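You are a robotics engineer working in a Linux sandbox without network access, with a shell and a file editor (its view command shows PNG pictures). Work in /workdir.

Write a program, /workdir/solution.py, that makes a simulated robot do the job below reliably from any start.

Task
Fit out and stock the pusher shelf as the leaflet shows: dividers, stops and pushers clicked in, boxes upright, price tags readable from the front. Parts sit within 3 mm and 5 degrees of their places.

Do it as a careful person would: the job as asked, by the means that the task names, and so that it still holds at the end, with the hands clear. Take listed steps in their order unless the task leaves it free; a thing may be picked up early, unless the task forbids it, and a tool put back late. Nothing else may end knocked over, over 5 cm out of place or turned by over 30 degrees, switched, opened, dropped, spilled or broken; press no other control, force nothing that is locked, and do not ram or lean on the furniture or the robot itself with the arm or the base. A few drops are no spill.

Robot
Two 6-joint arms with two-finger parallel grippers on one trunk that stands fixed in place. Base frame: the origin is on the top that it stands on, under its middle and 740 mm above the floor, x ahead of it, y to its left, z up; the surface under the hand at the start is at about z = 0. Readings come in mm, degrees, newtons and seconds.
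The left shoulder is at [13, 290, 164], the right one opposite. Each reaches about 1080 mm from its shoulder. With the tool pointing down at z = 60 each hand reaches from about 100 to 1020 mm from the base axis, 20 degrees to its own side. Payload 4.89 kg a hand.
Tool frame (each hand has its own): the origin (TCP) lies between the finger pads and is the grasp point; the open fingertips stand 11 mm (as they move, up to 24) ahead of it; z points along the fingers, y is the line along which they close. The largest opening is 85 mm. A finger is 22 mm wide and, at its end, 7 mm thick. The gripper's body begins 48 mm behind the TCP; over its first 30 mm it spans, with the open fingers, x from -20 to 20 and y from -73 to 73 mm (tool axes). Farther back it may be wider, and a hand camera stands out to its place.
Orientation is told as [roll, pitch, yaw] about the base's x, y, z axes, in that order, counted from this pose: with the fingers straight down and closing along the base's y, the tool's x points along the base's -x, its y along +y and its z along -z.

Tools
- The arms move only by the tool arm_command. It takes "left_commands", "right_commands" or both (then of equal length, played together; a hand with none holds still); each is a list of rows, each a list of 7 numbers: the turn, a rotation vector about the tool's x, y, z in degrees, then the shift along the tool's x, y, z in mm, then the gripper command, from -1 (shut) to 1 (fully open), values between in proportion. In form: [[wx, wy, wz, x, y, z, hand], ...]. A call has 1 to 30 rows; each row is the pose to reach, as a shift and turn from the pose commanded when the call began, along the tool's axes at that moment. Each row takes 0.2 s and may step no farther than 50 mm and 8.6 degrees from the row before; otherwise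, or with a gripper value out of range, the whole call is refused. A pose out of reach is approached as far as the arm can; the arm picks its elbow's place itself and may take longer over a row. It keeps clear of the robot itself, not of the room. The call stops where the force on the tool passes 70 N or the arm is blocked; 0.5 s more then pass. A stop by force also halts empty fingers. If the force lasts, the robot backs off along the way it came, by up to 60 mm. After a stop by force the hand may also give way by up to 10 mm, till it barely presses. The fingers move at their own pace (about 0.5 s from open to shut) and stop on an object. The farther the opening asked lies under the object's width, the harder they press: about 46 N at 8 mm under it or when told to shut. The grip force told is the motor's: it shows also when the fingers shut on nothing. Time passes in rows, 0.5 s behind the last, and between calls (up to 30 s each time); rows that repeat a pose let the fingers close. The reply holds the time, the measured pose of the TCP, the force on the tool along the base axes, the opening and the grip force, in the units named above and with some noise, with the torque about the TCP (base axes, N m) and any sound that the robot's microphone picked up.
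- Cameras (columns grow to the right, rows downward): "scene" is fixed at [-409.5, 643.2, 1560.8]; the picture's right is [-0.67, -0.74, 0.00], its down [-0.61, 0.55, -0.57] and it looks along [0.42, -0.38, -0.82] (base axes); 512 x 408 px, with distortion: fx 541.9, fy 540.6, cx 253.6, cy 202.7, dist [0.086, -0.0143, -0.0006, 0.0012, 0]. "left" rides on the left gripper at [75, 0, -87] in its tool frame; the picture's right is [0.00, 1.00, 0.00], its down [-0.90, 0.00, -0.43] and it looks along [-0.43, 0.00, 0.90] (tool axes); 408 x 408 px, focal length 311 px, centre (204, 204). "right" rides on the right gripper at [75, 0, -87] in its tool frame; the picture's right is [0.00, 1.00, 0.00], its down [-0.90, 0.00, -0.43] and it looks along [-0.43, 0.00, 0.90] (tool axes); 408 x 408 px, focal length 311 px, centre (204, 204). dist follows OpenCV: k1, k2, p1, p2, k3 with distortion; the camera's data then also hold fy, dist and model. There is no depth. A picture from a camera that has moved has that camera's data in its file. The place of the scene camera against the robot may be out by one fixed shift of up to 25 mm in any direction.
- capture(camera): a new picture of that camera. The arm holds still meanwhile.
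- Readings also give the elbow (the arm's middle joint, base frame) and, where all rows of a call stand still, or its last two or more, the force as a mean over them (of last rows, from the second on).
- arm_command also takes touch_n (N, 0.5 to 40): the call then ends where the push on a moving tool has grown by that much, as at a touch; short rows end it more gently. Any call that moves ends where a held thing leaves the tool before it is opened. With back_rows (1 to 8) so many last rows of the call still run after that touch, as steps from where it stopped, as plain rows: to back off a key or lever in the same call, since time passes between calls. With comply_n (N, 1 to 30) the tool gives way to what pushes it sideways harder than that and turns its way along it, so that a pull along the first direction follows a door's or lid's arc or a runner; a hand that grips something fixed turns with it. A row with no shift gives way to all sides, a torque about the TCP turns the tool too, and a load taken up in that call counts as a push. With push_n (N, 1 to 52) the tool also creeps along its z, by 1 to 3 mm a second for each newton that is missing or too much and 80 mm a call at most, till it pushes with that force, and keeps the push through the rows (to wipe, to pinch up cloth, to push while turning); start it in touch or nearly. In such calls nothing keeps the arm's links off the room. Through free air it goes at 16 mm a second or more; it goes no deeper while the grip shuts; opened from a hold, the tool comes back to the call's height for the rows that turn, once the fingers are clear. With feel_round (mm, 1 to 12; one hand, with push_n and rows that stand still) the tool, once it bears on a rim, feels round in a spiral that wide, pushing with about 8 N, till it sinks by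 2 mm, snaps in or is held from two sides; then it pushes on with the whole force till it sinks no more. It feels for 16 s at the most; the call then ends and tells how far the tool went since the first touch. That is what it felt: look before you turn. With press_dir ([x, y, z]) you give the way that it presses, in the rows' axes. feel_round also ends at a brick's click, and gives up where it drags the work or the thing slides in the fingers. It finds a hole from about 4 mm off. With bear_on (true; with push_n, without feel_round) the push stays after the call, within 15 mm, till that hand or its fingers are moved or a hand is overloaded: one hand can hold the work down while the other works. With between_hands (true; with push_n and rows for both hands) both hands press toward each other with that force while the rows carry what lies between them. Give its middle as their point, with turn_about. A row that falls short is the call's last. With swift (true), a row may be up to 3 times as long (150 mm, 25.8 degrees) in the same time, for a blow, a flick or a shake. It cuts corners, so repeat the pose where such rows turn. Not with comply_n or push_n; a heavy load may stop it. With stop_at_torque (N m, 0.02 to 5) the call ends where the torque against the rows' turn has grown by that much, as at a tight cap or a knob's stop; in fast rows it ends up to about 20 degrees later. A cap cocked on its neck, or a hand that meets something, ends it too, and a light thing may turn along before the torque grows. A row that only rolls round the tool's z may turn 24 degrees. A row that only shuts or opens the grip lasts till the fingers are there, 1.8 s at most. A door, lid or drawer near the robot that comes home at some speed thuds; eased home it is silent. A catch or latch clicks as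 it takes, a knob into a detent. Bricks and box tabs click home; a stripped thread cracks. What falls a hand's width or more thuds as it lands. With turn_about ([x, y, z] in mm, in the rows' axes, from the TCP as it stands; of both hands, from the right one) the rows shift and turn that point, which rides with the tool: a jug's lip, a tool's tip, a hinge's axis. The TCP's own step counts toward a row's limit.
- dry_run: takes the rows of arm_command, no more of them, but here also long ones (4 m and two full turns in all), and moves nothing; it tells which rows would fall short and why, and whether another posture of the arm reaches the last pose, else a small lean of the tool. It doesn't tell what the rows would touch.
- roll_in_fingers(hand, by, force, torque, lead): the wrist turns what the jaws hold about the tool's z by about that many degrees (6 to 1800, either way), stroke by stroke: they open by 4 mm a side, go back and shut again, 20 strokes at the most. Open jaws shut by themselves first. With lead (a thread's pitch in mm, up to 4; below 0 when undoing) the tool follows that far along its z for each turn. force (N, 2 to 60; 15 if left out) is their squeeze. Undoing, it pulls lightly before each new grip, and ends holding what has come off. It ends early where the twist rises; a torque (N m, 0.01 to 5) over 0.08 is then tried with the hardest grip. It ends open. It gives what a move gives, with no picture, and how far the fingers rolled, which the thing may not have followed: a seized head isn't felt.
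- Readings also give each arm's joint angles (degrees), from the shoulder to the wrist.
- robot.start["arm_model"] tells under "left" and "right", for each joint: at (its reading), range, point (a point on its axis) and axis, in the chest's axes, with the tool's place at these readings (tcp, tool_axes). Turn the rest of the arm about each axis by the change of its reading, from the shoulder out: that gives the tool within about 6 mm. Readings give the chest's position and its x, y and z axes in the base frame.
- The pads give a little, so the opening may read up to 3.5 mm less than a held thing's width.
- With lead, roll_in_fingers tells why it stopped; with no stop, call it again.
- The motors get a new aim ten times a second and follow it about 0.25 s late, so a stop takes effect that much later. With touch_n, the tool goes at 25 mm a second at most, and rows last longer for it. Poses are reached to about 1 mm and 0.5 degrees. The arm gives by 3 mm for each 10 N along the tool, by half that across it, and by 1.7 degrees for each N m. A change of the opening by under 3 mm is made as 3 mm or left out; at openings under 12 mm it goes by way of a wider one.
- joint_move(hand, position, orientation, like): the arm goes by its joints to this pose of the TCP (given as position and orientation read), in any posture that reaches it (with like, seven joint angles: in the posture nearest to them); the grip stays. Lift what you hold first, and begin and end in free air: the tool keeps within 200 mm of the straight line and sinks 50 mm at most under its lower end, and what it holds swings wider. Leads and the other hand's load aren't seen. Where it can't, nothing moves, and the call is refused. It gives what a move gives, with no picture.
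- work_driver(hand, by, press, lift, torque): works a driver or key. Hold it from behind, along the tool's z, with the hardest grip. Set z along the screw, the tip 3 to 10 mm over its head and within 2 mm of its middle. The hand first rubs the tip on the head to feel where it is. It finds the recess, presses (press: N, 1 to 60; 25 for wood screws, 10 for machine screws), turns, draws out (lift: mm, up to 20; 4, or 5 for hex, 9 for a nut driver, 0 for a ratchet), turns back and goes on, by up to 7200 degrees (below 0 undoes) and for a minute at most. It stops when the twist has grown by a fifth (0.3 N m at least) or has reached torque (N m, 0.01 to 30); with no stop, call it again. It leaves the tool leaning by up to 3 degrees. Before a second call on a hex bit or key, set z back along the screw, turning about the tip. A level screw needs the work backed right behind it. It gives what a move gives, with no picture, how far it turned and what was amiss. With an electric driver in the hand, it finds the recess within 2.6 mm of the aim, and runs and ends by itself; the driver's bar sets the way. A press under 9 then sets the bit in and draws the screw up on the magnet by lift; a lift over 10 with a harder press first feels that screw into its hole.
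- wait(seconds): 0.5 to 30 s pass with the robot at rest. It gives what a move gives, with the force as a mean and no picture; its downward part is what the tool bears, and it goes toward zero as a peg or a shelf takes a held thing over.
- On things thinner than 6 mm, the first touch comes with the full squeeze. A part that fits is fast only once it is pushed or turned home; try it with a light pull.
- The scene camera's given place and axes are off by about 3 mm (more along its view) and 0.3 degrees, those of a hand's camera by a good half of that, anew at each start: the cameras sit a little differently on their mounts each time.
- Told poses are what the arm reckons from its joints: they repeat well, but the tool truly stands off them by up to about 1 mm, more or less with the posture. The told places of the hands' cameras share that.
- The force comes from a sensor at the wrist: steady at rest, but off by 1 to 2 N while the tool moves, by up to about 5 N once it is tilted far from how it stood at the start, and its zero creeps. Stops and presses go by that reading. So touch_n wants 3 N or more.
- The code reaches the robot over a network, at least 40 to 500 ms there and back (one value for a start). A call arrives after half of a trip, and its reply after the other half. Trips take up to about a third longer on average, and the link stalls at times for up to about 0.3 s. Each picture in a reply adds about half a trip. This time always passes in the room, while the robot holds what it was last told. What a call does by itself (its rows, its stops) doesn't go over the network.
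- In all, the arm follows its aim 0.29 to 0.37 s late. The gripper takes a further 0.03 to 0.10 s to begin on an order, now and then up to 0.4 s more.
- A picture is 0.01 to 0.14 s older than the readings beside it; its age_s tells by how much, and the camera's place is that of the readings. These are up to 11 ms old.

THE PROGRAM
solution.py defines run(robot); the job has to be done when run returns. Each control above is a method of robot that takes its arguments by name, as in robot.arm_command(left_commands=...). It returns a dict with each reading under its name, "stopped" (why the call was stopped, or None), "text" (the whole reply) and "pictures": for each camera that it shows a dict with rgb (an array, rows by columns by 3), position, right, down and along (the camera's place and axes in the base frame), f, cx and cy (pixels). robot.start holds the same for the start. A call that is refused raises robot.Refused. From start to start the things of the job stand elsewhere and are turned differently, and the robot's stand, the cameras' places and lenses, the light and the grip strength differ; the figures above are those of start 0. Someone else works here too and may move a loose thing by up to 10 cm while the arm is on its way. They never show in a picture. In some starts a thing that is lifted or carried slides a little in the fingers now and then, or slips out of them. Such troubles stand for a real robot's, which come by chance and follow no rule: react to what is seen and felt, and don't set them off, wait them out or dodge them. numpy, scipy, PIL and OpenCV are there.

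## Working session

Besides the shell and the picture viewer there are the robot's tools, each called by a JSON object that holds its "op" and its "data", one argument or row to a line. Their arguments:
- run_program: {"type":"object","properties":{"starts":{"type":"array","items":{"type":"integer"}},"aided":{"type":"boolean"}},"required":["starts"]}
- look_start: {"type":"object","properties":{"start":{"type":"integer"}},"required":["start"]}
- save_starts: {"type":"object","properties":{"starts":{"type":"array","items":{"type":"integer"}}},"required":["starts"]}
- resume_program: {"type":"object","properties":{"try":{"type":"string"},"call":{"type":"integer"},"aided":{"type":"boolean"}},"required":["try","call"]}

Start 0 reads:
clock: 0.0
left_position: [552.4, 97.3, 271.4]
left_orientation: [0.0, 0.0, 0.0]
left_contact_force: [0.0, 0.0, 0.0]
left_wrist_torque: [0.0, 0.0, 0.0]
left_opening: 85.1
left_finger_force: 0.2
left_joint angles: [20.1, 11.8, 0.0, 88.0, 99.8, 90.0, 20.1]
left_elbow: [139.1, 384.1, 580.0]
right_position: [484.3, -356.7, 326.8]
right_orientation: [0.0, 0.1, 0.1]
right_contact_force: [0.0, 0.0, 0.0]
right_wrist_torque: [0.0, 0.0, 0.0]
right_opening: 85.1
right_finger_force: 0.1
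right_joint angles: [-9.7, -11.4, 0.0, 103.1, 91.6, 90.0, -9.7]
right_elbow: [-22.1, -399.1, 581.1]
chest position: [-0.0, -0.1, 164.0]
chest axes: [[1.0, 0.0004, 0.0], [-0.0004, 1.0, 0.0], [0.0, 0.0, 1.0]]
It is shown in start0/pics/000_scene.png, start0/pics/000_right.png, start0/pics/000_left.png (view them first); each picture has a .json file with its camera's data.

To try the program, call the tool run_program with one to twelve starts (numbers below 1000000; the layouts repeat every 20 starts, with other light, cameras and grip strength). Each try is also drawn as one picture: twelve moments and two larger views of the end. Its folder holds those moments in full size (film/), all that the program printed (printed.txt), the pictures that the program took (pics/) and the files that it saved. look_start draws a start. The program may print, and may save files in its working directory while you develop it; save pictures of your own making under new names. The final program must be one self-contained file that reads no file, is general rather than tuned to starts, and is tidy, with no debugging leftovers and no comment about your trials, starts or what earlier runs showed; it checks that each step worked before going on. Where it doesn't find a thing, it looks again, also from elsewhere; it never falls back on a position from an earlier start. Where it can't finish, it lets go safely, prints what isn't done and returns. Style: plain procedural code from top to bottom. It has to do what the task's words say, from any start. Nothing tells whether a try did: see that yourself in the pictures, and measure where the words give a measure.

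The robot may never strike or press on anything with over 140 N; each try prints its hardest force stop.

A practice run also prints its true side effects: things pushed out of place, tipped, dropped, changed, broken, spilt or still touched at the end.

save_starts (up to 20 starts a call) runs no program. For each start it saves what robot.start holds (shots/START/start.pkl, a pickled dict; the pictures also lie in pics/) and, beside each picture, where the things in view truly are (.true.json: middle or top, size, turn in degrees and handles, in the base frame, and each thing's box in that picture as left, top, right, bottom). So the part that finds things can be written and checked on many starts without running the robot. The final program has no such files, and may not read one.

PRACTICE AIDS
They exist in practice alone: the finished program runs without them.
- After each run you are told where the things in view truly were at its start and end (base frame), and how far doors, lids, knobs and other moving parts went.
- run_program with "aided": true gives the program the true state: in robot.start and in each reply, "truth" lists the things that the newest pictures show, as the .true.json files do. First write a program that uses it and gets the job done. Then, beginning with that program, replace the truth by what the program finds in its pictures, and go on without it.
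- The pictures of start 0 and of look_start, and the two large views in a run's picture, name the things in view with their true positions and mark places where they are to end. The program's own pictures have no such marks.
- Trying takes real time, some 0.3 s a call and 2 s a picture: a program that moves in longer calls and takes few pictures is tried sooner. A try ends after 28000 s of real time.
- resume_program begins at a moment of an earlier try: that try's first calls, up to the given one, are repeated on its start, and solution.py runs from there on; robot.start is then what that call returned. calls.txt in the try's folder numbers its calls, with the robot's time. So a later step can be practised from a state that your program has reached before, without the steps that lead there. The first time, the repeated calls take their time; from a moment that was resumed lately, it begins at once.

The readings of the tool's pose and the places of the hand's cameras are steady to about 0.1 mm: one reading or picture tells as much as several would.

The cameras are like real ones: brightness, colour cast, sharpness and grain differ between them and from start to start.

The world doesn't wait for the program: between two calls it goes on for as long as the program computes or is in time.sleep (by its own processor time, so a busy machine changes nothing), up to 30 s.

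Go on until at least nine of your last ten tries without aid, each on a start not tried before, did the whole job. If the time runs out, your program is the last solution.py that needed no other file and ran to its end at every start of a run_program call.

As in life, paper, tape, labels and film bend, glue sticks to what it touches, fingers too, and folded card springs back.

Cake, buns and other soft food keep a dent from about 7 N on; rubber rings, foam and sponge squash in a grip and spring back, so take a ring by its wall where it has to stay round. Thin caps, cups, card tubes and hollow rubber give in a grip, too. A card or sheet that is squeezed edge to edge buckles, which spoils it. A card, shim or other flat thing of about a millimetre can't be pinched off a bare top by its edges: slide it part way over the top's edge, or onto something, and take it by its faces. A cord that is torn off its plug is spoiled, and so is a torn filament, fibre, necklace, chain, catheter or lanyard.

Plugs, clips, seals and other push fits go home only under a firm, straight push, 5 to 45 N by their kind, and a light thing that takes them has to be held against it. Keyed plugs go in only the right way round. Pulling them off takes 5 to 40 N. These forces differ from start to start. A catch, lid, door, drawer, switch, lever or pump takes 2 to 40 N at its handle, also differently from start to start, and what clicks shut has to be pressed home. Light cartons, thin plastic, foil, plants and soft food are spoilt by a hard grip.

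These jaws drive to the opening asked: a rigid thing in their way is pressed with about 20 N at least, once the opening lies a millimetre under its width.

```bash
cd /workdir; ls -laR . | head -50; for f in start0/pics/*.json; do echo $f; cat $f; echo; done; nproc; free -g; python3 -c "import cv2, scipy, numpy; print(cv2.__version__, scipy.__version__, numpy.__version__)"
```

```text
.:
total 16
drwxr-xr-x  4 agent agent 4096 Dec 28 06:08 .
drwxr-xr-x 22 root  root  4096 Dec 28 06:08 ..
drwxr-xr-x  2 agent agent 4096 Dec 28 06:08 pics
drwxr-xr-x  3 agent agent 4096 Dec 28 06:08 start0

./pics:
total 8
drwxr-xr-x 2 agent agent 4096 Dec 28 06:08 .
drwxr-xr-x 4 agent agent 4096 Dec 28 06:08 ..

./start0:
total 12
drwxr-xr-x 3 agent agent 4096 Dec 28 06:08 .
drwxr-xr-x 4 agent agent 4096 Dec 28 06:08 ..
drwxr-xr-x 2 agent agent 4096 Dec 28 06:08 pics

./start0/pics:
total 776
drwxr-xr-x 2 agent agent   4096 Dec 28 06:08 .
drwxr-xr-x 3 agent agent   4096 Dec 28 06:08 ..
-rw-r--r-- 1 agent agent    193 Jan  1  1970 000_left.json
-rw-r--r-- 1 agent agent 197379 Jan  1  1970 000_left.png
-rw-r--r-- 1 agent agent    194 Jan  1  1970 000_right.json
-rw-r--r-- 1 agent agent 262894 Jan  1  1970 000_right.png
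-rw-r--r-- 1 agent agent    272 Jan  1  1970 000_scene.json
-rw-r--r-- 1 agent agent 304314 Jan  1  1970 000_scene.png
start0/pics/000_left.json
{"position": [478.0, 97.5, 358.2], "right": [-0.0013, 1.0, -0.0013], "down": [0.9028, 0.0017, 0.4302], "along": [0.4302, -0.0006, -0.9028], "f": 311.2, "cx": 204.0, "cy": 204.0, "age_s": 0.049}
start0/pics/000_right.json
{"position": [408.7, -356.1, 413.4], "right": [-0.0015, 1.0, -0.0003], "down": [0.9032, 0.0016, 0.4292], "along": [0.4292, 0.0004, -0.9032], "f": 311.2, "cx": 204.0, "cy": 204.0, "age_s": 0.041}
start0/pics/000_scene.json
{"position": [-409.5, 643.2, 1560.8], "right": [-0.6693, -0.743, 0.0], "down": [-0.6106, 0.55, -0.5698], "along": [0.4233, -0.3813, -0.8218], "f": 541.9, "cx": 253.6, "cy": 202.7, "fy": 540.6, "dist": [0.086, -0.0143, -0.0006, 0.0012, 0], "model": "radial", "age_s": 0.03}
2
               total        used        free      shared  buff/cache   available
Mem:               3           0           3           0           0           3
Swap:              0           0           0
4.12.0 1.16.1 2.3.5
```

View /workdir/start0/pics/000_scene.png

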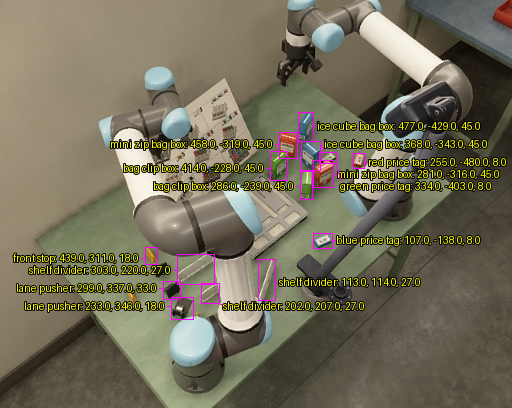

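View /workdir/start0/pics/000_left.png

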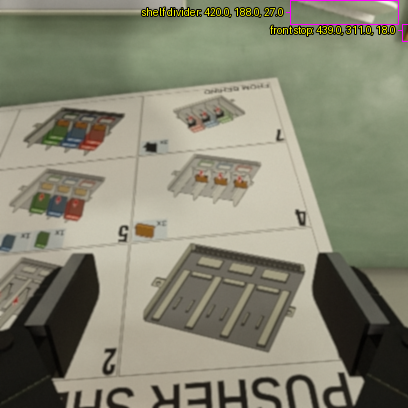

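View /workdir/start0/pics/000_right.png

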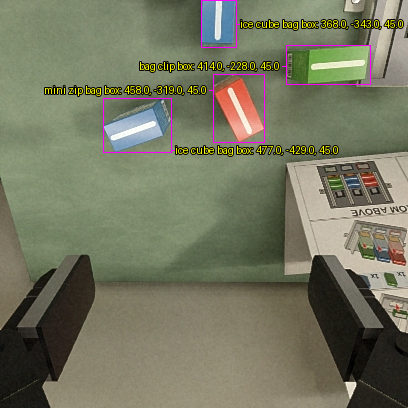

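{"op": "save_starts", "data": {
  "starts": [0,1,2,3,4,5,6,7,8,9,10,11,12,13,14,15,16,17,18,19]
}}

```text
shots/0: start.pkl, pics/000_scene.true.json, pics/000_right.true.json, pics/000_left.true.json
shots/1: start.pkl, pics/000_scene.true.json, pics/000_right.true.json, pics/000_left.true.json
shots/2: start.pkl, pics/000_scene.true.json, pics/000_right.true.json, pics/000_left.true.json
shots/3: start.pkl, pics/000_scene.true.json, pics/000_right.true.json, pics/000_left.true.json
shots/4: start.pkl, pics/000_scene.true.json, pics/000_right.true.json, pics/000_left.true.json
shots/5: start.pkl, pics/000_scene.true.json, pics/000_right.true.json, pics/000_left.true.json
shots/6: start.pkl, pics/000_scene.true.json, pics/000_right.true.json, pics/000_left.true.json
shots/7: start.pkl, pics/000_scene.true.json, pics/000_right.true.json, pics/000_left.true.json
shots/8: start.pkl, pics/000_scene.true.json, pics/000_right.true.json, pics/000_left.true.json
shots/9: start.pkl, pics/000_scene.true.json, pics/000_right.true.json, pics/000_left.true.json
shots/10: start.pkl, pics/000_scene.true.json, pics/000_right.true.json, pics/000_left.true.json
shots/11: start.pkl, pics/000_scene.true.json, pics/000_right.true.json, pics/000_left.true.json
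shots/12: start.pkl, pics/000_scene.true.json, pics/000_right.true.json, pics/000_left.true.json
shots/13: start.pkl, pics/000_scene.true.json, pics/000_right.true.json, pics/000_left.true.json
shots/14: start.pkl, pics/000_scene.true.json, pics/000_right.true.json, pics/000_left.true.json
shots/15: start.pkl, pics/000_scene.true.json, pics/000_right.true.json, pics/000_left.true.json
shots/16: start.pkl, pics/000_scene.true.json, pics/000_right.true.json, pics/000_left.true.json
shots/17: start.pkl, pics/000_scene.true.json, pics/000_right.true.json, pics/000_left.true.json
shots/18: start.pkl, pics/000_scene.true.json, pics/000_right.true.json, pics/000_left.true.json
shots/19: start.pkl, pics/000_scene.true.json, pics/000_right.true.json, pics/000_left.true.json
```

{"op": "look_start", "data": {
  "start": 1
}}

```text
clock: 0.0
left_position: [553.3, 90.0, 275.5]
left_orientation: [0.0, 0.0, 0.0]
left_contact_force: [0.0, 0.0, 0.0]
left_wrist_torque: [0.0, 0.0, 0.0]
left_opening: 85.3
left_finger_force: 0.0
left_joint angles: [20.7, 12.4, 0.0, 86.6, 99.0, 90.0, 20.7]
left_elbow: [142.9, 381.0, 579.0]
right_position: [477.7, -446.8, 320.5]
right_orientation: [0.0, 0.0, 0.0]
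right_contact_force: [0.0, 0.0, 0.0]
right_wrist_torque: [0.0, 0.0, 0.0]
right_opening: 85.3
right_finger_force: 0.0
right_joint angles: [-22.4, -13.0, 0.0, 105.3, 92.3, 90.0, -22.4]
right_elbow: [-24.8, -377.1, 578.1]
chest position: [-0.1, -0.0, 163.9]
chest axes: [[1.0, 0.0004, 0.0], [-0.0004, 1.0, 0.0], [0.0, 0.0, 1.0]]
pictures: runs/002_start1/pics/000_scene.png, runs/002_start1/pics/000_right.png, runs/002_start1/pics/000_left.png
```

```bash
cd /workdir; ls -R shots/0 runs; for f in shots/0/pics/*.true.json; do echo $f; cat $f; echo; done; python3 -c "
import pickle
d=pickle.load(open('shots/0/start.pkl','rb'))
for k,v in d.items():
    if k=='pictures':
        for c,p in v.items(): print(c,{kk:(vv if kk!='rgb' else vv.shape) for kk,vv in p.items()})
    else: print(k,v)
"
```

```text
runs:
002_start1

runs/002_start1:
pics

runs/002_start1/pics:
000_left.json
000_left.png
000_right.json
000_right.png
000_scene.json
000_scene.png

shots/0:
pics
start.pkl

shots/0/pics:
000_left.json
000_left.png
000_left.true.json
000_right.json
000_right.png
000_right.true.json
000_scene.json
000_scene.png
000_scene.true.json
shots/0/pics/000_left.true.json
{"time_s": 0.0, "things": [{"name": "mini zip bag box", "centre": [281.0, -316.0, 45.0], "size": [56.0, 30.0, 90.0], "yaw": -99.0, "tilt": 0, "foot_top_z": [0.0, 90.0]}, {"name": "mini zip bag box", "centre": [458.0, -319.0, 45.0], "size": [56.0, 30.0, 90.0], "yaw": -152.0, "tilt": 0, "foot_top_z": [0.0, 90.0]}, {"name": "red price tag", "centre": [255.0, -480.0, 8.0], "size": [52.0, 30.0, 16.0], "yaw": -62.0, "tilt": 0, "foot_top_z": [0.0, 16.0]}, {"name": "ice cube bag box", "centre": [368.0, -343.0, 45.0], "size": [56.0, 30.0, 90.0], "yaw": 179.0, "tilt": 0, "foot_top_z": [0.0, 90.0]}, {"name": "ice cube bag box", "centre":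 [477.0, -429.0, 45.0], "size": [56.0, 30.0, 90.0], "yaw": -71.0, "tilt": 0, "foot_top_z": [0.0, 90.0]}, {"name": "blue price tag", "centre": [107.0, -138.0, 8.0], "size": [52.0, 30.0, 16.0], "yaw": -106.0, "tilt": 0, "foot_top_z": [0.0, 16.0]}, {"name": "bag clip box", "centre": [286.0, -239.0, 45.0], "size": [56.0, 30.0, 90.0], "yaw": -49.0, "tilt": 0, "foot_top_z": [0.0, 90.0]}, {"name": "bag clip box", "centre": [414.0, -228.0, 45.0], "size": [56.0, 30.0, 90.0], "yaw": -86.0, "tilt": 0, "foot_top_z": [0.0, 90.0]}, {"name": "green price tag", "centre": [334.0, -403.0, 8.0], "size": [52.0, 30.0, 16.0], "yaw": -93.0, "tilt": 0, "foot_top_z": [0.0, 16.0]}, {"name": "shelf divider", "centre": [113.0, 114.0, 27.0], "size": [16.0, 160.0, 54.0], "yaw": 31.0, "tilt": 0, "foot_top_z": [0.0, 54.0]}, {"name": "shelf divider", "centre": [202.0, 207.0, 27.0], "size": [16.0, 160.0, 54.0], "yaw": -5.0, "tilt": 0, "foot_top_z": [0.0, 54.0]}, {"name": "shelf divider", "centre": [303.0, 220.0, 27.0], "size": [16.0, 160.0, 54.0], "yaw": -4.0, "tilt": 0, "foot_top_z": [0.0, 54.0]}, {"name": "shelf divider", "centre": [420.0, 188.0, 27.0], "size": [16.0, 160.0, 54.0], "yaw": -14.0, "tilt": 0, "foot_top_z": [0.0, 54.0], "box": [290, 0, 398, 24]}, {"name": "lane pusher", "centre": [233.0, 346.0, 18.0], "size": [44.0, 36.0, 66.0], "yaw": 29.0, "tilt": 90, "foot_top_z": [0.0, 36.0]}, {"name": "front stop", "centre": [439.0, 311.0, 18.0], "size": [46.0, 16.0, 36.0], "yaw": -6.0, "tilt": 0, "foot_top_z": [0.0, 36.0], "box": [402, 24, 408, 41]}, {"name": "lane pusher", "centre": [299.0, 337.0, 33.0], "size": [44.0, 36.0, 66.0], "yaw": -90.0, "tilt": 0, "foot_top_z": [0.0, 66.0]}]}
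shots/0/pics/000_right.true.json
{"time_s": 0.0, "things": [{"name": "mini zip bag box", "centre": [281.0, -316.0, 45.0], "size": [56.0, 30.0, 90.0], "yaw": -99.0, "tilt": 0, "foot_top_z": [0.0, 90.0]}, {"name": "mini zip bag box", "centre": [458.0, -319.0, 45.0], "size": [56.0, 30.0, 90.0], "yaw": -152.0, "tilt": 0, "foot_top_z": [0.0, 90.0], "box": [213, 74, 264, 142]}, {"name": "red price tag", "centre": [255.0, -480.0, 8.0], "size": [52.0, 30.0, 16.0], "yaw": -62.0, "tilt": 0, "foot_top_z": [0.0, 16.0]}, {"name": "ice cube bag box", "centre": [368.0, -343.0, 45.0], "size": [56.0, 30.0, 90.0], "yaw": 179.0, "tilt": 0, "foot_top_z": [0.0, 90.0], "box": [201, 0, 236, 47]}, {"name": "ice cube bag box", "centre": [477.0, -429.0, 45.0], "size": [56.0, 30.0, 90.0], "yaw": -71.0, "tilt": 0, "foot_top_z": [0.0, 90.0], "box": [103, 98, 171, 152]}, {"name": "blue price tag", "centre": [107.0, -138.0, 8.0], "size": [52.0, 30.0, 16.0], "yaw": -106.0, "tilt": 0, "foot_top_z": [0.0, 16.0]}, {"name": "bag clip box", "centre": [286.0, -239.0, 45.0], "size": [56.0, 30.0, 90.0], "yaw": -49.0, "tilt": 0, "foot_top_z": [0.0, 90.0]}, {"name": "bag clip box", "centre": [414.0, -228.0, 45.0], "size": [56.0, 30.0, 90.0], "yaw": -86.0, "tilt": 0, "foot_top_z": [0.0, 90.0], "box": [286, 45, 370, 84]}, {"name": "green price tag", "centre": [334.0, -403.0, 8.0], "size": [52.0, 30.0, 16.0], "yaw": -93.0, "tilt": 0, "foot_top_z": [0.0, 16.0]}, {"name": "shelf divider", "centre": [113.0, 114.0, 27.0], "size": [16.0, 160.0, 54.0], "yaw": 31.0, "tilt": 0, "foot_top_z": [0.0, 54.0]}, {"name": "shelf divider", "centre": [202.0, 207.0, 27.0], "size": [16.0, 160.0, 54.0], "yaw": -5.0, "tilt": 0, "foot_top_z": [0.0, 54.0]}, {"name": "shelf divider", "centre": [303.0, 220.0, 27.0], "size": [16.0, 160.0, 54.0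], "yaw": -4.0, "tilt": 0, "foot_top_z": [0.0, 54.0]}, {"name": "shelf divider", "centre": [420.0, 188.0, 27.0], "size": [16.0, 160.0, 54.0], "yaw": -14.0, "tilt": 0, "foot_top_z": [0.0, 54.0]}, {"name": "lane pusher", "centre": [233.0, 346.0, 18.0], "size": [44.0, 36.0, 66.0], "yaw": 29.0, "tilt": 90, "foot_top_z": [0.0, 36.0]}, {"name": "front stop", "centre": [439.0, 311.0, 18.0], "size": [46.0, 16.0, 36.0], "yaw": -6.0, "tilt": 0, "foot_top_z": [0.0, 36.0]}, {"name": "lane pusher", "centre": [299.0, 337.0, 33.0], "size": [44.0, 36.0, 66.0], "yaw": -90.0, "tilt": 0, "foot_top_z": [0.0, 66.0]}]}
shots/0/pics/000_scene.true.json
{"time_s": 0.0, "things": [{"name": "mini zip bag box", "centre": [281.0, -316.0, 45.0], "size": [56.0, 30.0, 90.0], "yaw": -99.0, "tilt": 0, "foot_top_z": [0.0, 90.0], "box": [313, 160, 333, 187]}, {"name": "mini zip bag box", "centre": [458.0, -319.0, 45.0], "size": [56.0, 30.0, 90.0], "yaw": -152.0, "tilt": 0, "foot_top_z": [0.0, 90.0], "box": [279, 132, 297, 158]}, {"name": "red price tag", "centre": [255.0, -480.0, 8.0], "size": [52.0, 30.0, 16.0], "yaw": -62.0, "tilt": 0, "foot_top_z": [0.0, 16.0], "box": [353, 153, 364, 168]}, {"name": "ice cube bag box", "centre": [368.0, -343.0, 45.0], "size": [56.0, 30.0, 90.0], "yaw": 179.0, "tilt": 0, "foot_top_z": [0.0, 90.0], "box": [301, 141, 320, 170]}, {"name": "ice cube bag box", "centre": [477.0, -429.0, 45.0], "size": [56.0, 30.0, 90.0], "yaw": -71.0, "tilt": 0, "foot_top_z": [0.0, 90.0], "box": [298, 112, 313, 141]}, {"name": "blue price tag", "centre": [107.0, -138.0, 8.0], "size": [52.0, 30.0, 16.0], "yaw": -106.0, "tilt": 0, "foot_top_z": [0.0, 16.0], "box": [313, 233, 332, 248]}, {"name": "bag clip box", "centre": [286.0, -239.0, 45.0], "size": [56.0, 30.0, 90.0], "yaw": -49.0, "tilt": 0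, "foot_top_z": [0.0, 90.0], "box": [300, 171, 312, 199]}, {"name": "bag clip box", "centre": [414.0, -228.0, 45.0], "size": [56.0, 30.0, 90.0], "yaw": -86.0, "tilt": 0, "foot_top_z": [0.0, 90.0], "box": [270, 151, 287, 180]}, {"name": "green price tag", "centre": [334.0, -403.0, 8.0], "size": [52.0, 30.0, 16.0], "yaw": -93.0, "tilt": 0, "foot_top_z": [0.0, 16.0], "box": [319, 152, 336, 163]}, {"name": "shelf divider", "centre": [113.0, 114.0, 27.0], "size": [16.0, 160.0, 54.0], "yaw": 31.0, "tilt": 0, "foot_top_z": [0.0, 54.0], "box": [258, 259, 275, 300]}, {"name": "shelf divider", "centre": [202.0, 207.0, 27.0], "size": [16.0, 160.0, 54.0], "yaw": -5.0, "tilt": 0, "foot_top_z": [0.0, 54.0], "box": [201, 283, 219, 303]}, {"name": "shelf divider", "centre": [303.0, 220.0, 27.0], "size": [16.0, 160.0, 54.0], "yaw": -4.0, "tilt": 0, "foot_top_z": [0.0, 54.0], "box": [177, 254, 214, 284]}, {"name": "shelf divider", "centre": [420.0, 188.0, 27.0], "size": [16.0, 160.0, 54.0], "yaw": -14.0, "tilt": 0, "foot_top_z": [0.0, 54.0]}, {"name": "lane pusher", "centre": [233.0, 346.0, 18.0], "size": [44.0, 36.0, 66.0], "yaw": 29.0, "tilt": 90, "foot_top_z": [0.0, 36.0], "box": [171, 297, 193, 319]}, {"name": "front stop", "centre": [439.0, 311.0, 18.0], "size": [46.0, 16.0, 36.0], "yaw": -6.0, "tilt": 0, "foot_top_z": [0.0, 36.0], "box": [145, 247, 157, 264]}, {"name": "lane pusher", "centre": [299.0, 337.0, 33.0], "size": [44.0, 36.0, 66.0], "yaw": -90.0, "tilt": 0, "foot_top_z": [0.0, 66.0], "box": [163, 281, 180, 299]}]}
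stopped None
text clock: 0.0
left_position: [552.4, 97.3, 271.4]
left_orientation: [0.0, 0.0, 0.0]
left_contact_force: [0.0, 0.0, 0.0]
left_wrist_torque: [0.0, 0.0, 0.0]
left_opening: 85.1
left_finger_force: 0.2
left_joint angles: [20.1, 11.8, 0.0, 88.0, 99.8, 90.0, 20.1]
left_elbow: [139.1, 384.1, 580.0]
right_position: [484.3, -356.7, 326.8]
right_orientation: [0.0, 0.1, 0.1]
right_contact_force: [0.0, 0.0, 0.0]
right_wrist_torque: [0.0, 0.0, 0.0]
right_opening: 85.1
right_finger_force: 0.1
right_joint angles: [-9.7, -11.4, 0.0, 103.1, 91.6, 90.0, -9.7]
right_elbow: [-22.1, -399.1, 581.1]
chest position: [-0.0, -0.1, 164.0]
chest axes: [[1.0, 0.0004, 0.0], [-0.0004, 1.0, 0.0], [0.0, 0.0, 1.0]]
clock 0.0
left_position [552.4, 97.3, 271.4]
left_orientation [0.0, 0.0, 0.0]
left_contact_force [0.0, 0.0, 0.0]
left_wrist_torque [0.0, 0.0, 0.0]
left_opening 85.1
left_finger_force 0.2
left_joint angles [20.1, 11.8, 0.0, 88.0, 99.8, 90.0, 20.1]
left_elbow [139.1, 384.1, 580.0]
right_position [484.3, -356.7, 326.8]
right_orientation [0.0, 0.1, 0.1]
right_contact_force [0.0, 0.0, 0.0]
right_wrist_torque [0.0, 0.0, 0.0]
right_opening 85.1
right_finger_force 0.1
right_joint angles [-9.7, -11.4, 0.0, 103.1, 91.6, 90.0, -9.7]
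right_elbow [-22.1, -399.1, 581.1]
chest position [-0.0, -0.1, 164.0]
chest axes [[1.0, 0.0004, 0.0], [-0.0004, 1.0, 0.0], [0.0, 0.0, 1.0]]
scene {'position': array([-409.5,  643.2, 1560.8]), 'right': array([-0.6693, -0.743 ,  0.    ]), 'down': array([-0.6106,  0.55  , -0.5698]), 'along': array([ 0.4233, -0.3813, -0.8218]), 'f': 541.9, 'cx': 253.6, 'cy': 202.7, 'fy': 540.6, 'dist': array([ 0.086 , -0.0143, -0.0006,  0.0012,  0.    ]), 'model': 'radial', 'age_s': 0.03, 'rgb': (408, 512, 3)}
right {'position': array([ 408.7, -356.1,  413.4]), 'right': array([-1.5e-03,  1.0e+00, -3.0e-04]), 'down': array([0.9032, 0.0016, 0.4292]), 'along': array([ 4.292e-01,  4.000e-04, -9.032e-01]), 'f': 311.2, 'cx': 204.0, 'cy': 204.0, 'age_s': 0.041, 'rgb': (408, 408, 3)}
left {'position': array([478. ,  97.5, 358.2]), 'right': array([-0.0013,  1.    , -0.0013]), 'down': array([0.9028, 0.0017, 0.4302]), 'along': array([ 4.302e-01, -6.000e-04, -9.028e-01]), 'f': 311.2, 'cx': 204.0, 'cy': 204.0, 'age_s': 0.049, 'rgb': (408, 408, 3)}
arm_model {'left': {'at': [20.08, 11.83, 0.0, 87.97, 99.8, 89.96, 20.09], 'range': [[-170.0, 170.0], [-95.0, 112.0], [0.0, 0.0], [2.0, 164.0], [-66.0, 273.0], [-170.0, 170.0], [-175.0, 175.0]], 'point': [[60.0, 420.0, 0.0], [12.6, 290.4, 0.0], [12.6, 290.4, 0.0], [139.4, 383.5, 416.0], [502.2, 250.9, 349.3], [458.6, 131.6, 349.3], [552.5, 97.2, 249.3]], 'axis': [[0.0, 0.0, -1.0], [0.3434, 0.9392, 0.0], [0.0, 0.0, 0.0], [0.3434, 0.9392, 0.0], [-0.3434, -0.9392, 0.0], [0.9392, -0.3434, 0.0], [0.0002, 0.0007, 1.0]], 'slides': [False, False, False, False, False, False, False], 'tcp': [552.5, 97.1, 107.3], 'tool_axes': [[-1.0, -0.0002, 0.0002], [-0.0002, 1.0, -0.0007], [-0.0002, -0.0007, -1.0]]}, 'right': {'at': [-9.71, -11.41, 0.0, 103.13, 91.64, 90.01, -9.74], 'range':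 [[-170.0, 170.0], [-95.0, 112.0], [0.0, 0.0], [2.0, 164.0], [-66.0, 273.0], [-170.0, 170.0], [-175.0, 175.0]], 'point': [[60.0, -420.0, 0.0], [83.3, -284.0, 0.0], [83.3, -284.0, 0.0], [-21.7, -398.9, 416.6], [364.5, -465.0, 404.9], [386.0, -339.8, 404.9], [484.4, -356.7, 304.7]], 'axis': [[0.0, 0.0, 1.0], [0.1686, 0.9857, 0.0], [0.0, 0.0, 0.0], [0.1686, 0.9857, 0.0], [-0.1686, -0.9857, 0.0], [-0.9857, 0.1686, 0.0013], [-0.0013, 0.0, -1.0]], 'slides': [False, False, False, False, False, False, False], 'tcp': [484.2, -356.7, 162.7], 'tool_axes': [[-1.0, -0.0006, 0.0013], [-0.0006, 1.0, 0.0], [-0.0013, 0.0, -1.0]]}}
```

View /workdir/runs/002_start1/pics/000_scene.png

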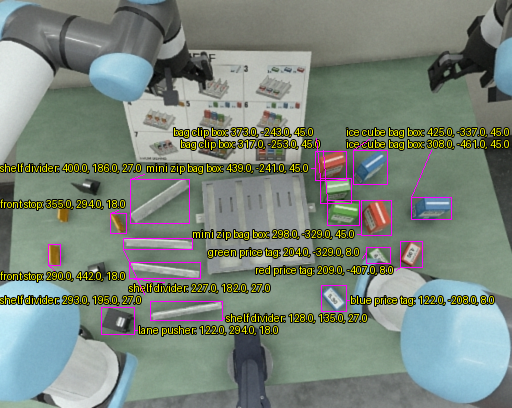

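```bash
cd /workdir; mkdir -p view; cat > /workdir/montage.py <<'E'
import sys,cv2,numpy as np
def montage(ims,cols,out,scale=1):
    ims=[cv2.resize(i,None,fx=scale,fy=scale,interpolation=cv2.INTER_CUBIC) if scale!=1 else i for i in ims]
    h=max(i.shape[0] for i in ims); w=max(i.shape[1] for i in ims)
    rows=(len(ims)+cols-1)//cols
    M=np.zeros((rows*h,cols*w,3),np.uint8)
    for k,i in enumerate(ims):
        M[k//cols*h:k//cols*h+i.shape[0],k%cols*w:k%cols*w+i.shape[1]]=i
    cv2.imwrite(out,M)
if __name__=='__main__':
    out=sys.argv[1]; cols=int(sys.argv[2]); sc=float(sys.argv[3])
    montage([cv2.imread(f) for f in sys.argv[4:]],cols,out,sc)
E
python3 montage.py view/s1.png 3 1 shots/{0,1,2,3,4,5,6,7,8}/pics/000_scene.png; python3 montage.py view/s2.png 4 1 shots/{9,10,11,12,13,14,15,16,17,18,19}/pics/000_scene.png
python3 - <<'E'
import json,pickle
for s in range(20):
    d=pickle.load(open(f'shots/{s}/start.pkl','rb'))
    print(s,d['left_position'],d['left_orientation'],d['right_position'],d['right_orientation'],d['pictures']['scene']['position'],d['pictures']['scene']['f'],d['pictures']['left']['f'],d['pictures']['right']['f'],d['chest position'], list(d['pictures']['left'].keys()))
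E
```

```text
0 [552.4, 97.3, 271.4] [0.0, 0.0, 0.0] [484.3, -356.7, 326.8] [0.0, 0.1, 0.1] [-409.5  643.2 1560.8] 541.9 311.2 311.2 [-0.0, -0.1, 164.0] ['position', 'right', 'down', 'along', 'f', 'cx', 'cy', 'age_s', 'rgb']
1 [553.3, 90.0, 275.5] [0.0, 0.0, 0.0] [477.7, -446.8, 320.5] [0.0, 0.0, 0.0] [  50.3  -16.2 1088.9] 442.3 311.2 311.2 [-0.1, -0.0, 163.9] ['position', 'right', 'down', 'along', 'f', 'cx', 'cy', 'age_s', 'rgb']
2 [428.7, 796.5, 253.2] [0.0, 0.0, 0.0] [675.4, -323.2, 267.4] [-0.2, 0.1, 0.1] [-80.6  15.4 827.6] 231.5 311.2 311.2 [0.1, -0.1, 164.0] ['position', 'right', 'down', 'along', 'f', 'cx', 'cy', 'age_s', 'rgb']
3 [446.1, 516.3, 273.2] [0.0, 0.0, 0.0] [545.0, -514.9, 323.5] [0.0, 0.0, 0.0] [  16.3  128.6 1209.1] 391.4 311.2 311.2 [0.1, -0.0, 164.0] ['position', 'right', 'down', 'along', 'f', 'cx', 'cy', 'age_s', 'rgb']
4 [442.4, 798.4, 281.2] [0.0, 0.0, 0.0] [660.9, -282.7, 273.2] [0.0, 0.0, 0.0] [-680.5 1616.   760.4] 541.9 311.2 311.2 [-0.1, -0.1, 164.1] ['position', 'right', 'down', 'along', 'f', 'cx', 'cy', 'age_s', 'rgb']
5 [539.8, 150.7, 247.5] [0.1, 0.0, 0.1] [536.8, -381.0, 314.2] [-0.2, -0.1, 0.0] [  73.5 -262.5 1096.3] 337.7 311.2 311.2 [0.1, 0.1, 164.0] ['position', 'right', 'down', 'along', 'f', 'cx', 'cy', 'age_s', 'rgb']
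6 [513.4, 225.7, 274.0] [0.0, 0.0, 0.0] [653.4, -282.5, 272.4] [-0.1, 0.0, 0.0] [ 207.6 -739.2  673.7] 334.6 311.2 311.2 [-0.1, -0.1, 164.0] ['position', 'right', 'down', 'along', 'f', 'cx', 'cy', 'age_s', 'rgb']
7 [474.2, -27.4, 246.8] [0.0, -0.1, 0.0] [330.7, -767.0, 326.1] [0.1, 0.0, 0.0] [-88.3  -9.  820.1] 215.9 311.2 311.2 [0.0, 0.0, 164.1] ['position', 'right', 'down', 'along', 'f', 'cx', 'cy', 'age_s', 'rgb']
8 [387.8, -25.1, 327.6] [-0.1, 0.0, 0.0] [314.6, -775.7, 324.8] [0.1, 0.0, 0.0] [-67.4 770.  468.9] 514.1 311.2 311.2 [-0.0, 0.0, 164.0] ['position', 'right', 'down', 'along', 'f', 'cx', 'cy', 'age_s', 'rgb']
9 [572.0, 278.0, 308.1] [0.0, 0.0, 0.0] [653.3, -281.9, 272.0] [0.0, 0.0, 0.0] [-196.4 1134.   842.9] 541.9 311.2 311.2 [0.1, 0.0, 164.1] ['position', 'right', 'down', 'along', 'f', 'cx', 'cy', 'age_s', 'rgb']
10 [558.0, 55.6, 316.1] [0.0, 0.1, -0.1] [653.3, -281.7, 271.9] [0.0, 0.0, 0.0] [ 33.1 840.1 538.6] 419.3 311.2 311.2 [-0.0, 0.0, 164.0] ['position', 'right', 'down', 'along', 'f', 'cx', 'cy', 'age_s', 'rgb']
11 [540.6, 151.2, 247.0] [0.1, 0.1, 0.0] [608.6, -357.6, 293.3] [-0.1, -0.2, 0.1] [133.8 920.6 647.4] 408.7 311.2 311.2 [-0.0, 0.3, 164.0] ['position', 'right', 'down', 'along', 'f', 'cx', 'cy', 'age_s', 'rgb']
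12 [593.8, 127.0, 293.5] [0.0, 0.0, 0.0] [503.6, -348.0, 268.4] [0.0, 0.0, 0.0] [  15.6 -218.1 1082.2] 335.5 311.2 311.2 [0.0, 0.0, 163.9] ['position', 'right', 'down', 'along', 'f', 'cx', 'cy', 'age_s', 'rgb']
13 [416.8, 818.3, 297.8] [0.0, 0.0, 0.0] [528.7, -187.0, 277.8] [0.0, 0.1, 0.0] [ -11.3   32.8 1219.5] 302.0 311.2 311.2 [0.1, -0.1, 164.0] ['position', 'right', 'down', 'along', 'f', 'cx', 'cy', 'age_s', 'rgb']
14 [561.1, 8.0, 320.7] [0.0, 0.0, 0.0] [653.4, -282.0, 272.1] [0.0, 0.0, 0.0] [ -553.9 -1692.   1269.6] 541.9 311.2 311.2 [0.1, 0.1, 164.0] ['position', 'right', 'down', 'along', 'f', 'cx', 'cy', 'age_s', 'rgb']
15 [438.1, 508.6, 344.4] [0.0, -0.1, 0.0] [659.8, -465.0, 301.0] [0.0, 0.0, 0.0] [-1024.6  1742.6   929.3] 541.9 311.2 311.2 [-0.2, -0.1, 164.0] ['position', 'right', 'down', 'along', 'f', 'cx', 'cy', 'age_s', 'rgb']
16 [535.1, 169.7, 304.7] [0.0, -0.1, 0.0] [653.3, -282.2, 272.0] [0.0, 0.0, 0.0] [ 74.1 837.3 674.8] 372.8 311.2 311.2 [0.2, 0.1, 163.9] ['position', 'right', 'down', 'along', 'f', 'cx', 'cy', 'age_s', 'rgb']
17 [550.0, 111.2, 307.6] [-0.1, -0.1, 0.0] [578.7, -397.4, 326.5] [-0.1, 0.0, 0.1] [  14.5   34.9 1083.7] 431.3 311.2 311.2 [-0.1, 0.1, 164.0] ['position', 'right', 'down', 'along', 'f', 'cx', 'cy', 'age_s', 'rgb']
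18 [561.0, 12.3, 352.6] [0.1, 0.0, 0.1] [629.5, -500.4, 302.2] [0.0, 0.0, 0.0] [ 53.3 861.9 705.3] 439.6 311.2 311.2 [-0.2, -0.1, 163.9] ['position', 'right', 'down', 'along', 'f', 'cx', 'cy', 'age_s', 'rgb']
19 [612.0, 553.9, 352.2] [0.0, 0.0, 0.0] [453.5, -465.2, 332.5] [0.0, 0.0, 0.1] [ -53.6  -87.  1224.3] 323.2 311.2 311.2 [0.0, -0.2, 163.9] ['position', 'right', 'down', 'along', 'f', 'cx', 'cy', 'age_s', 'rgb']
```

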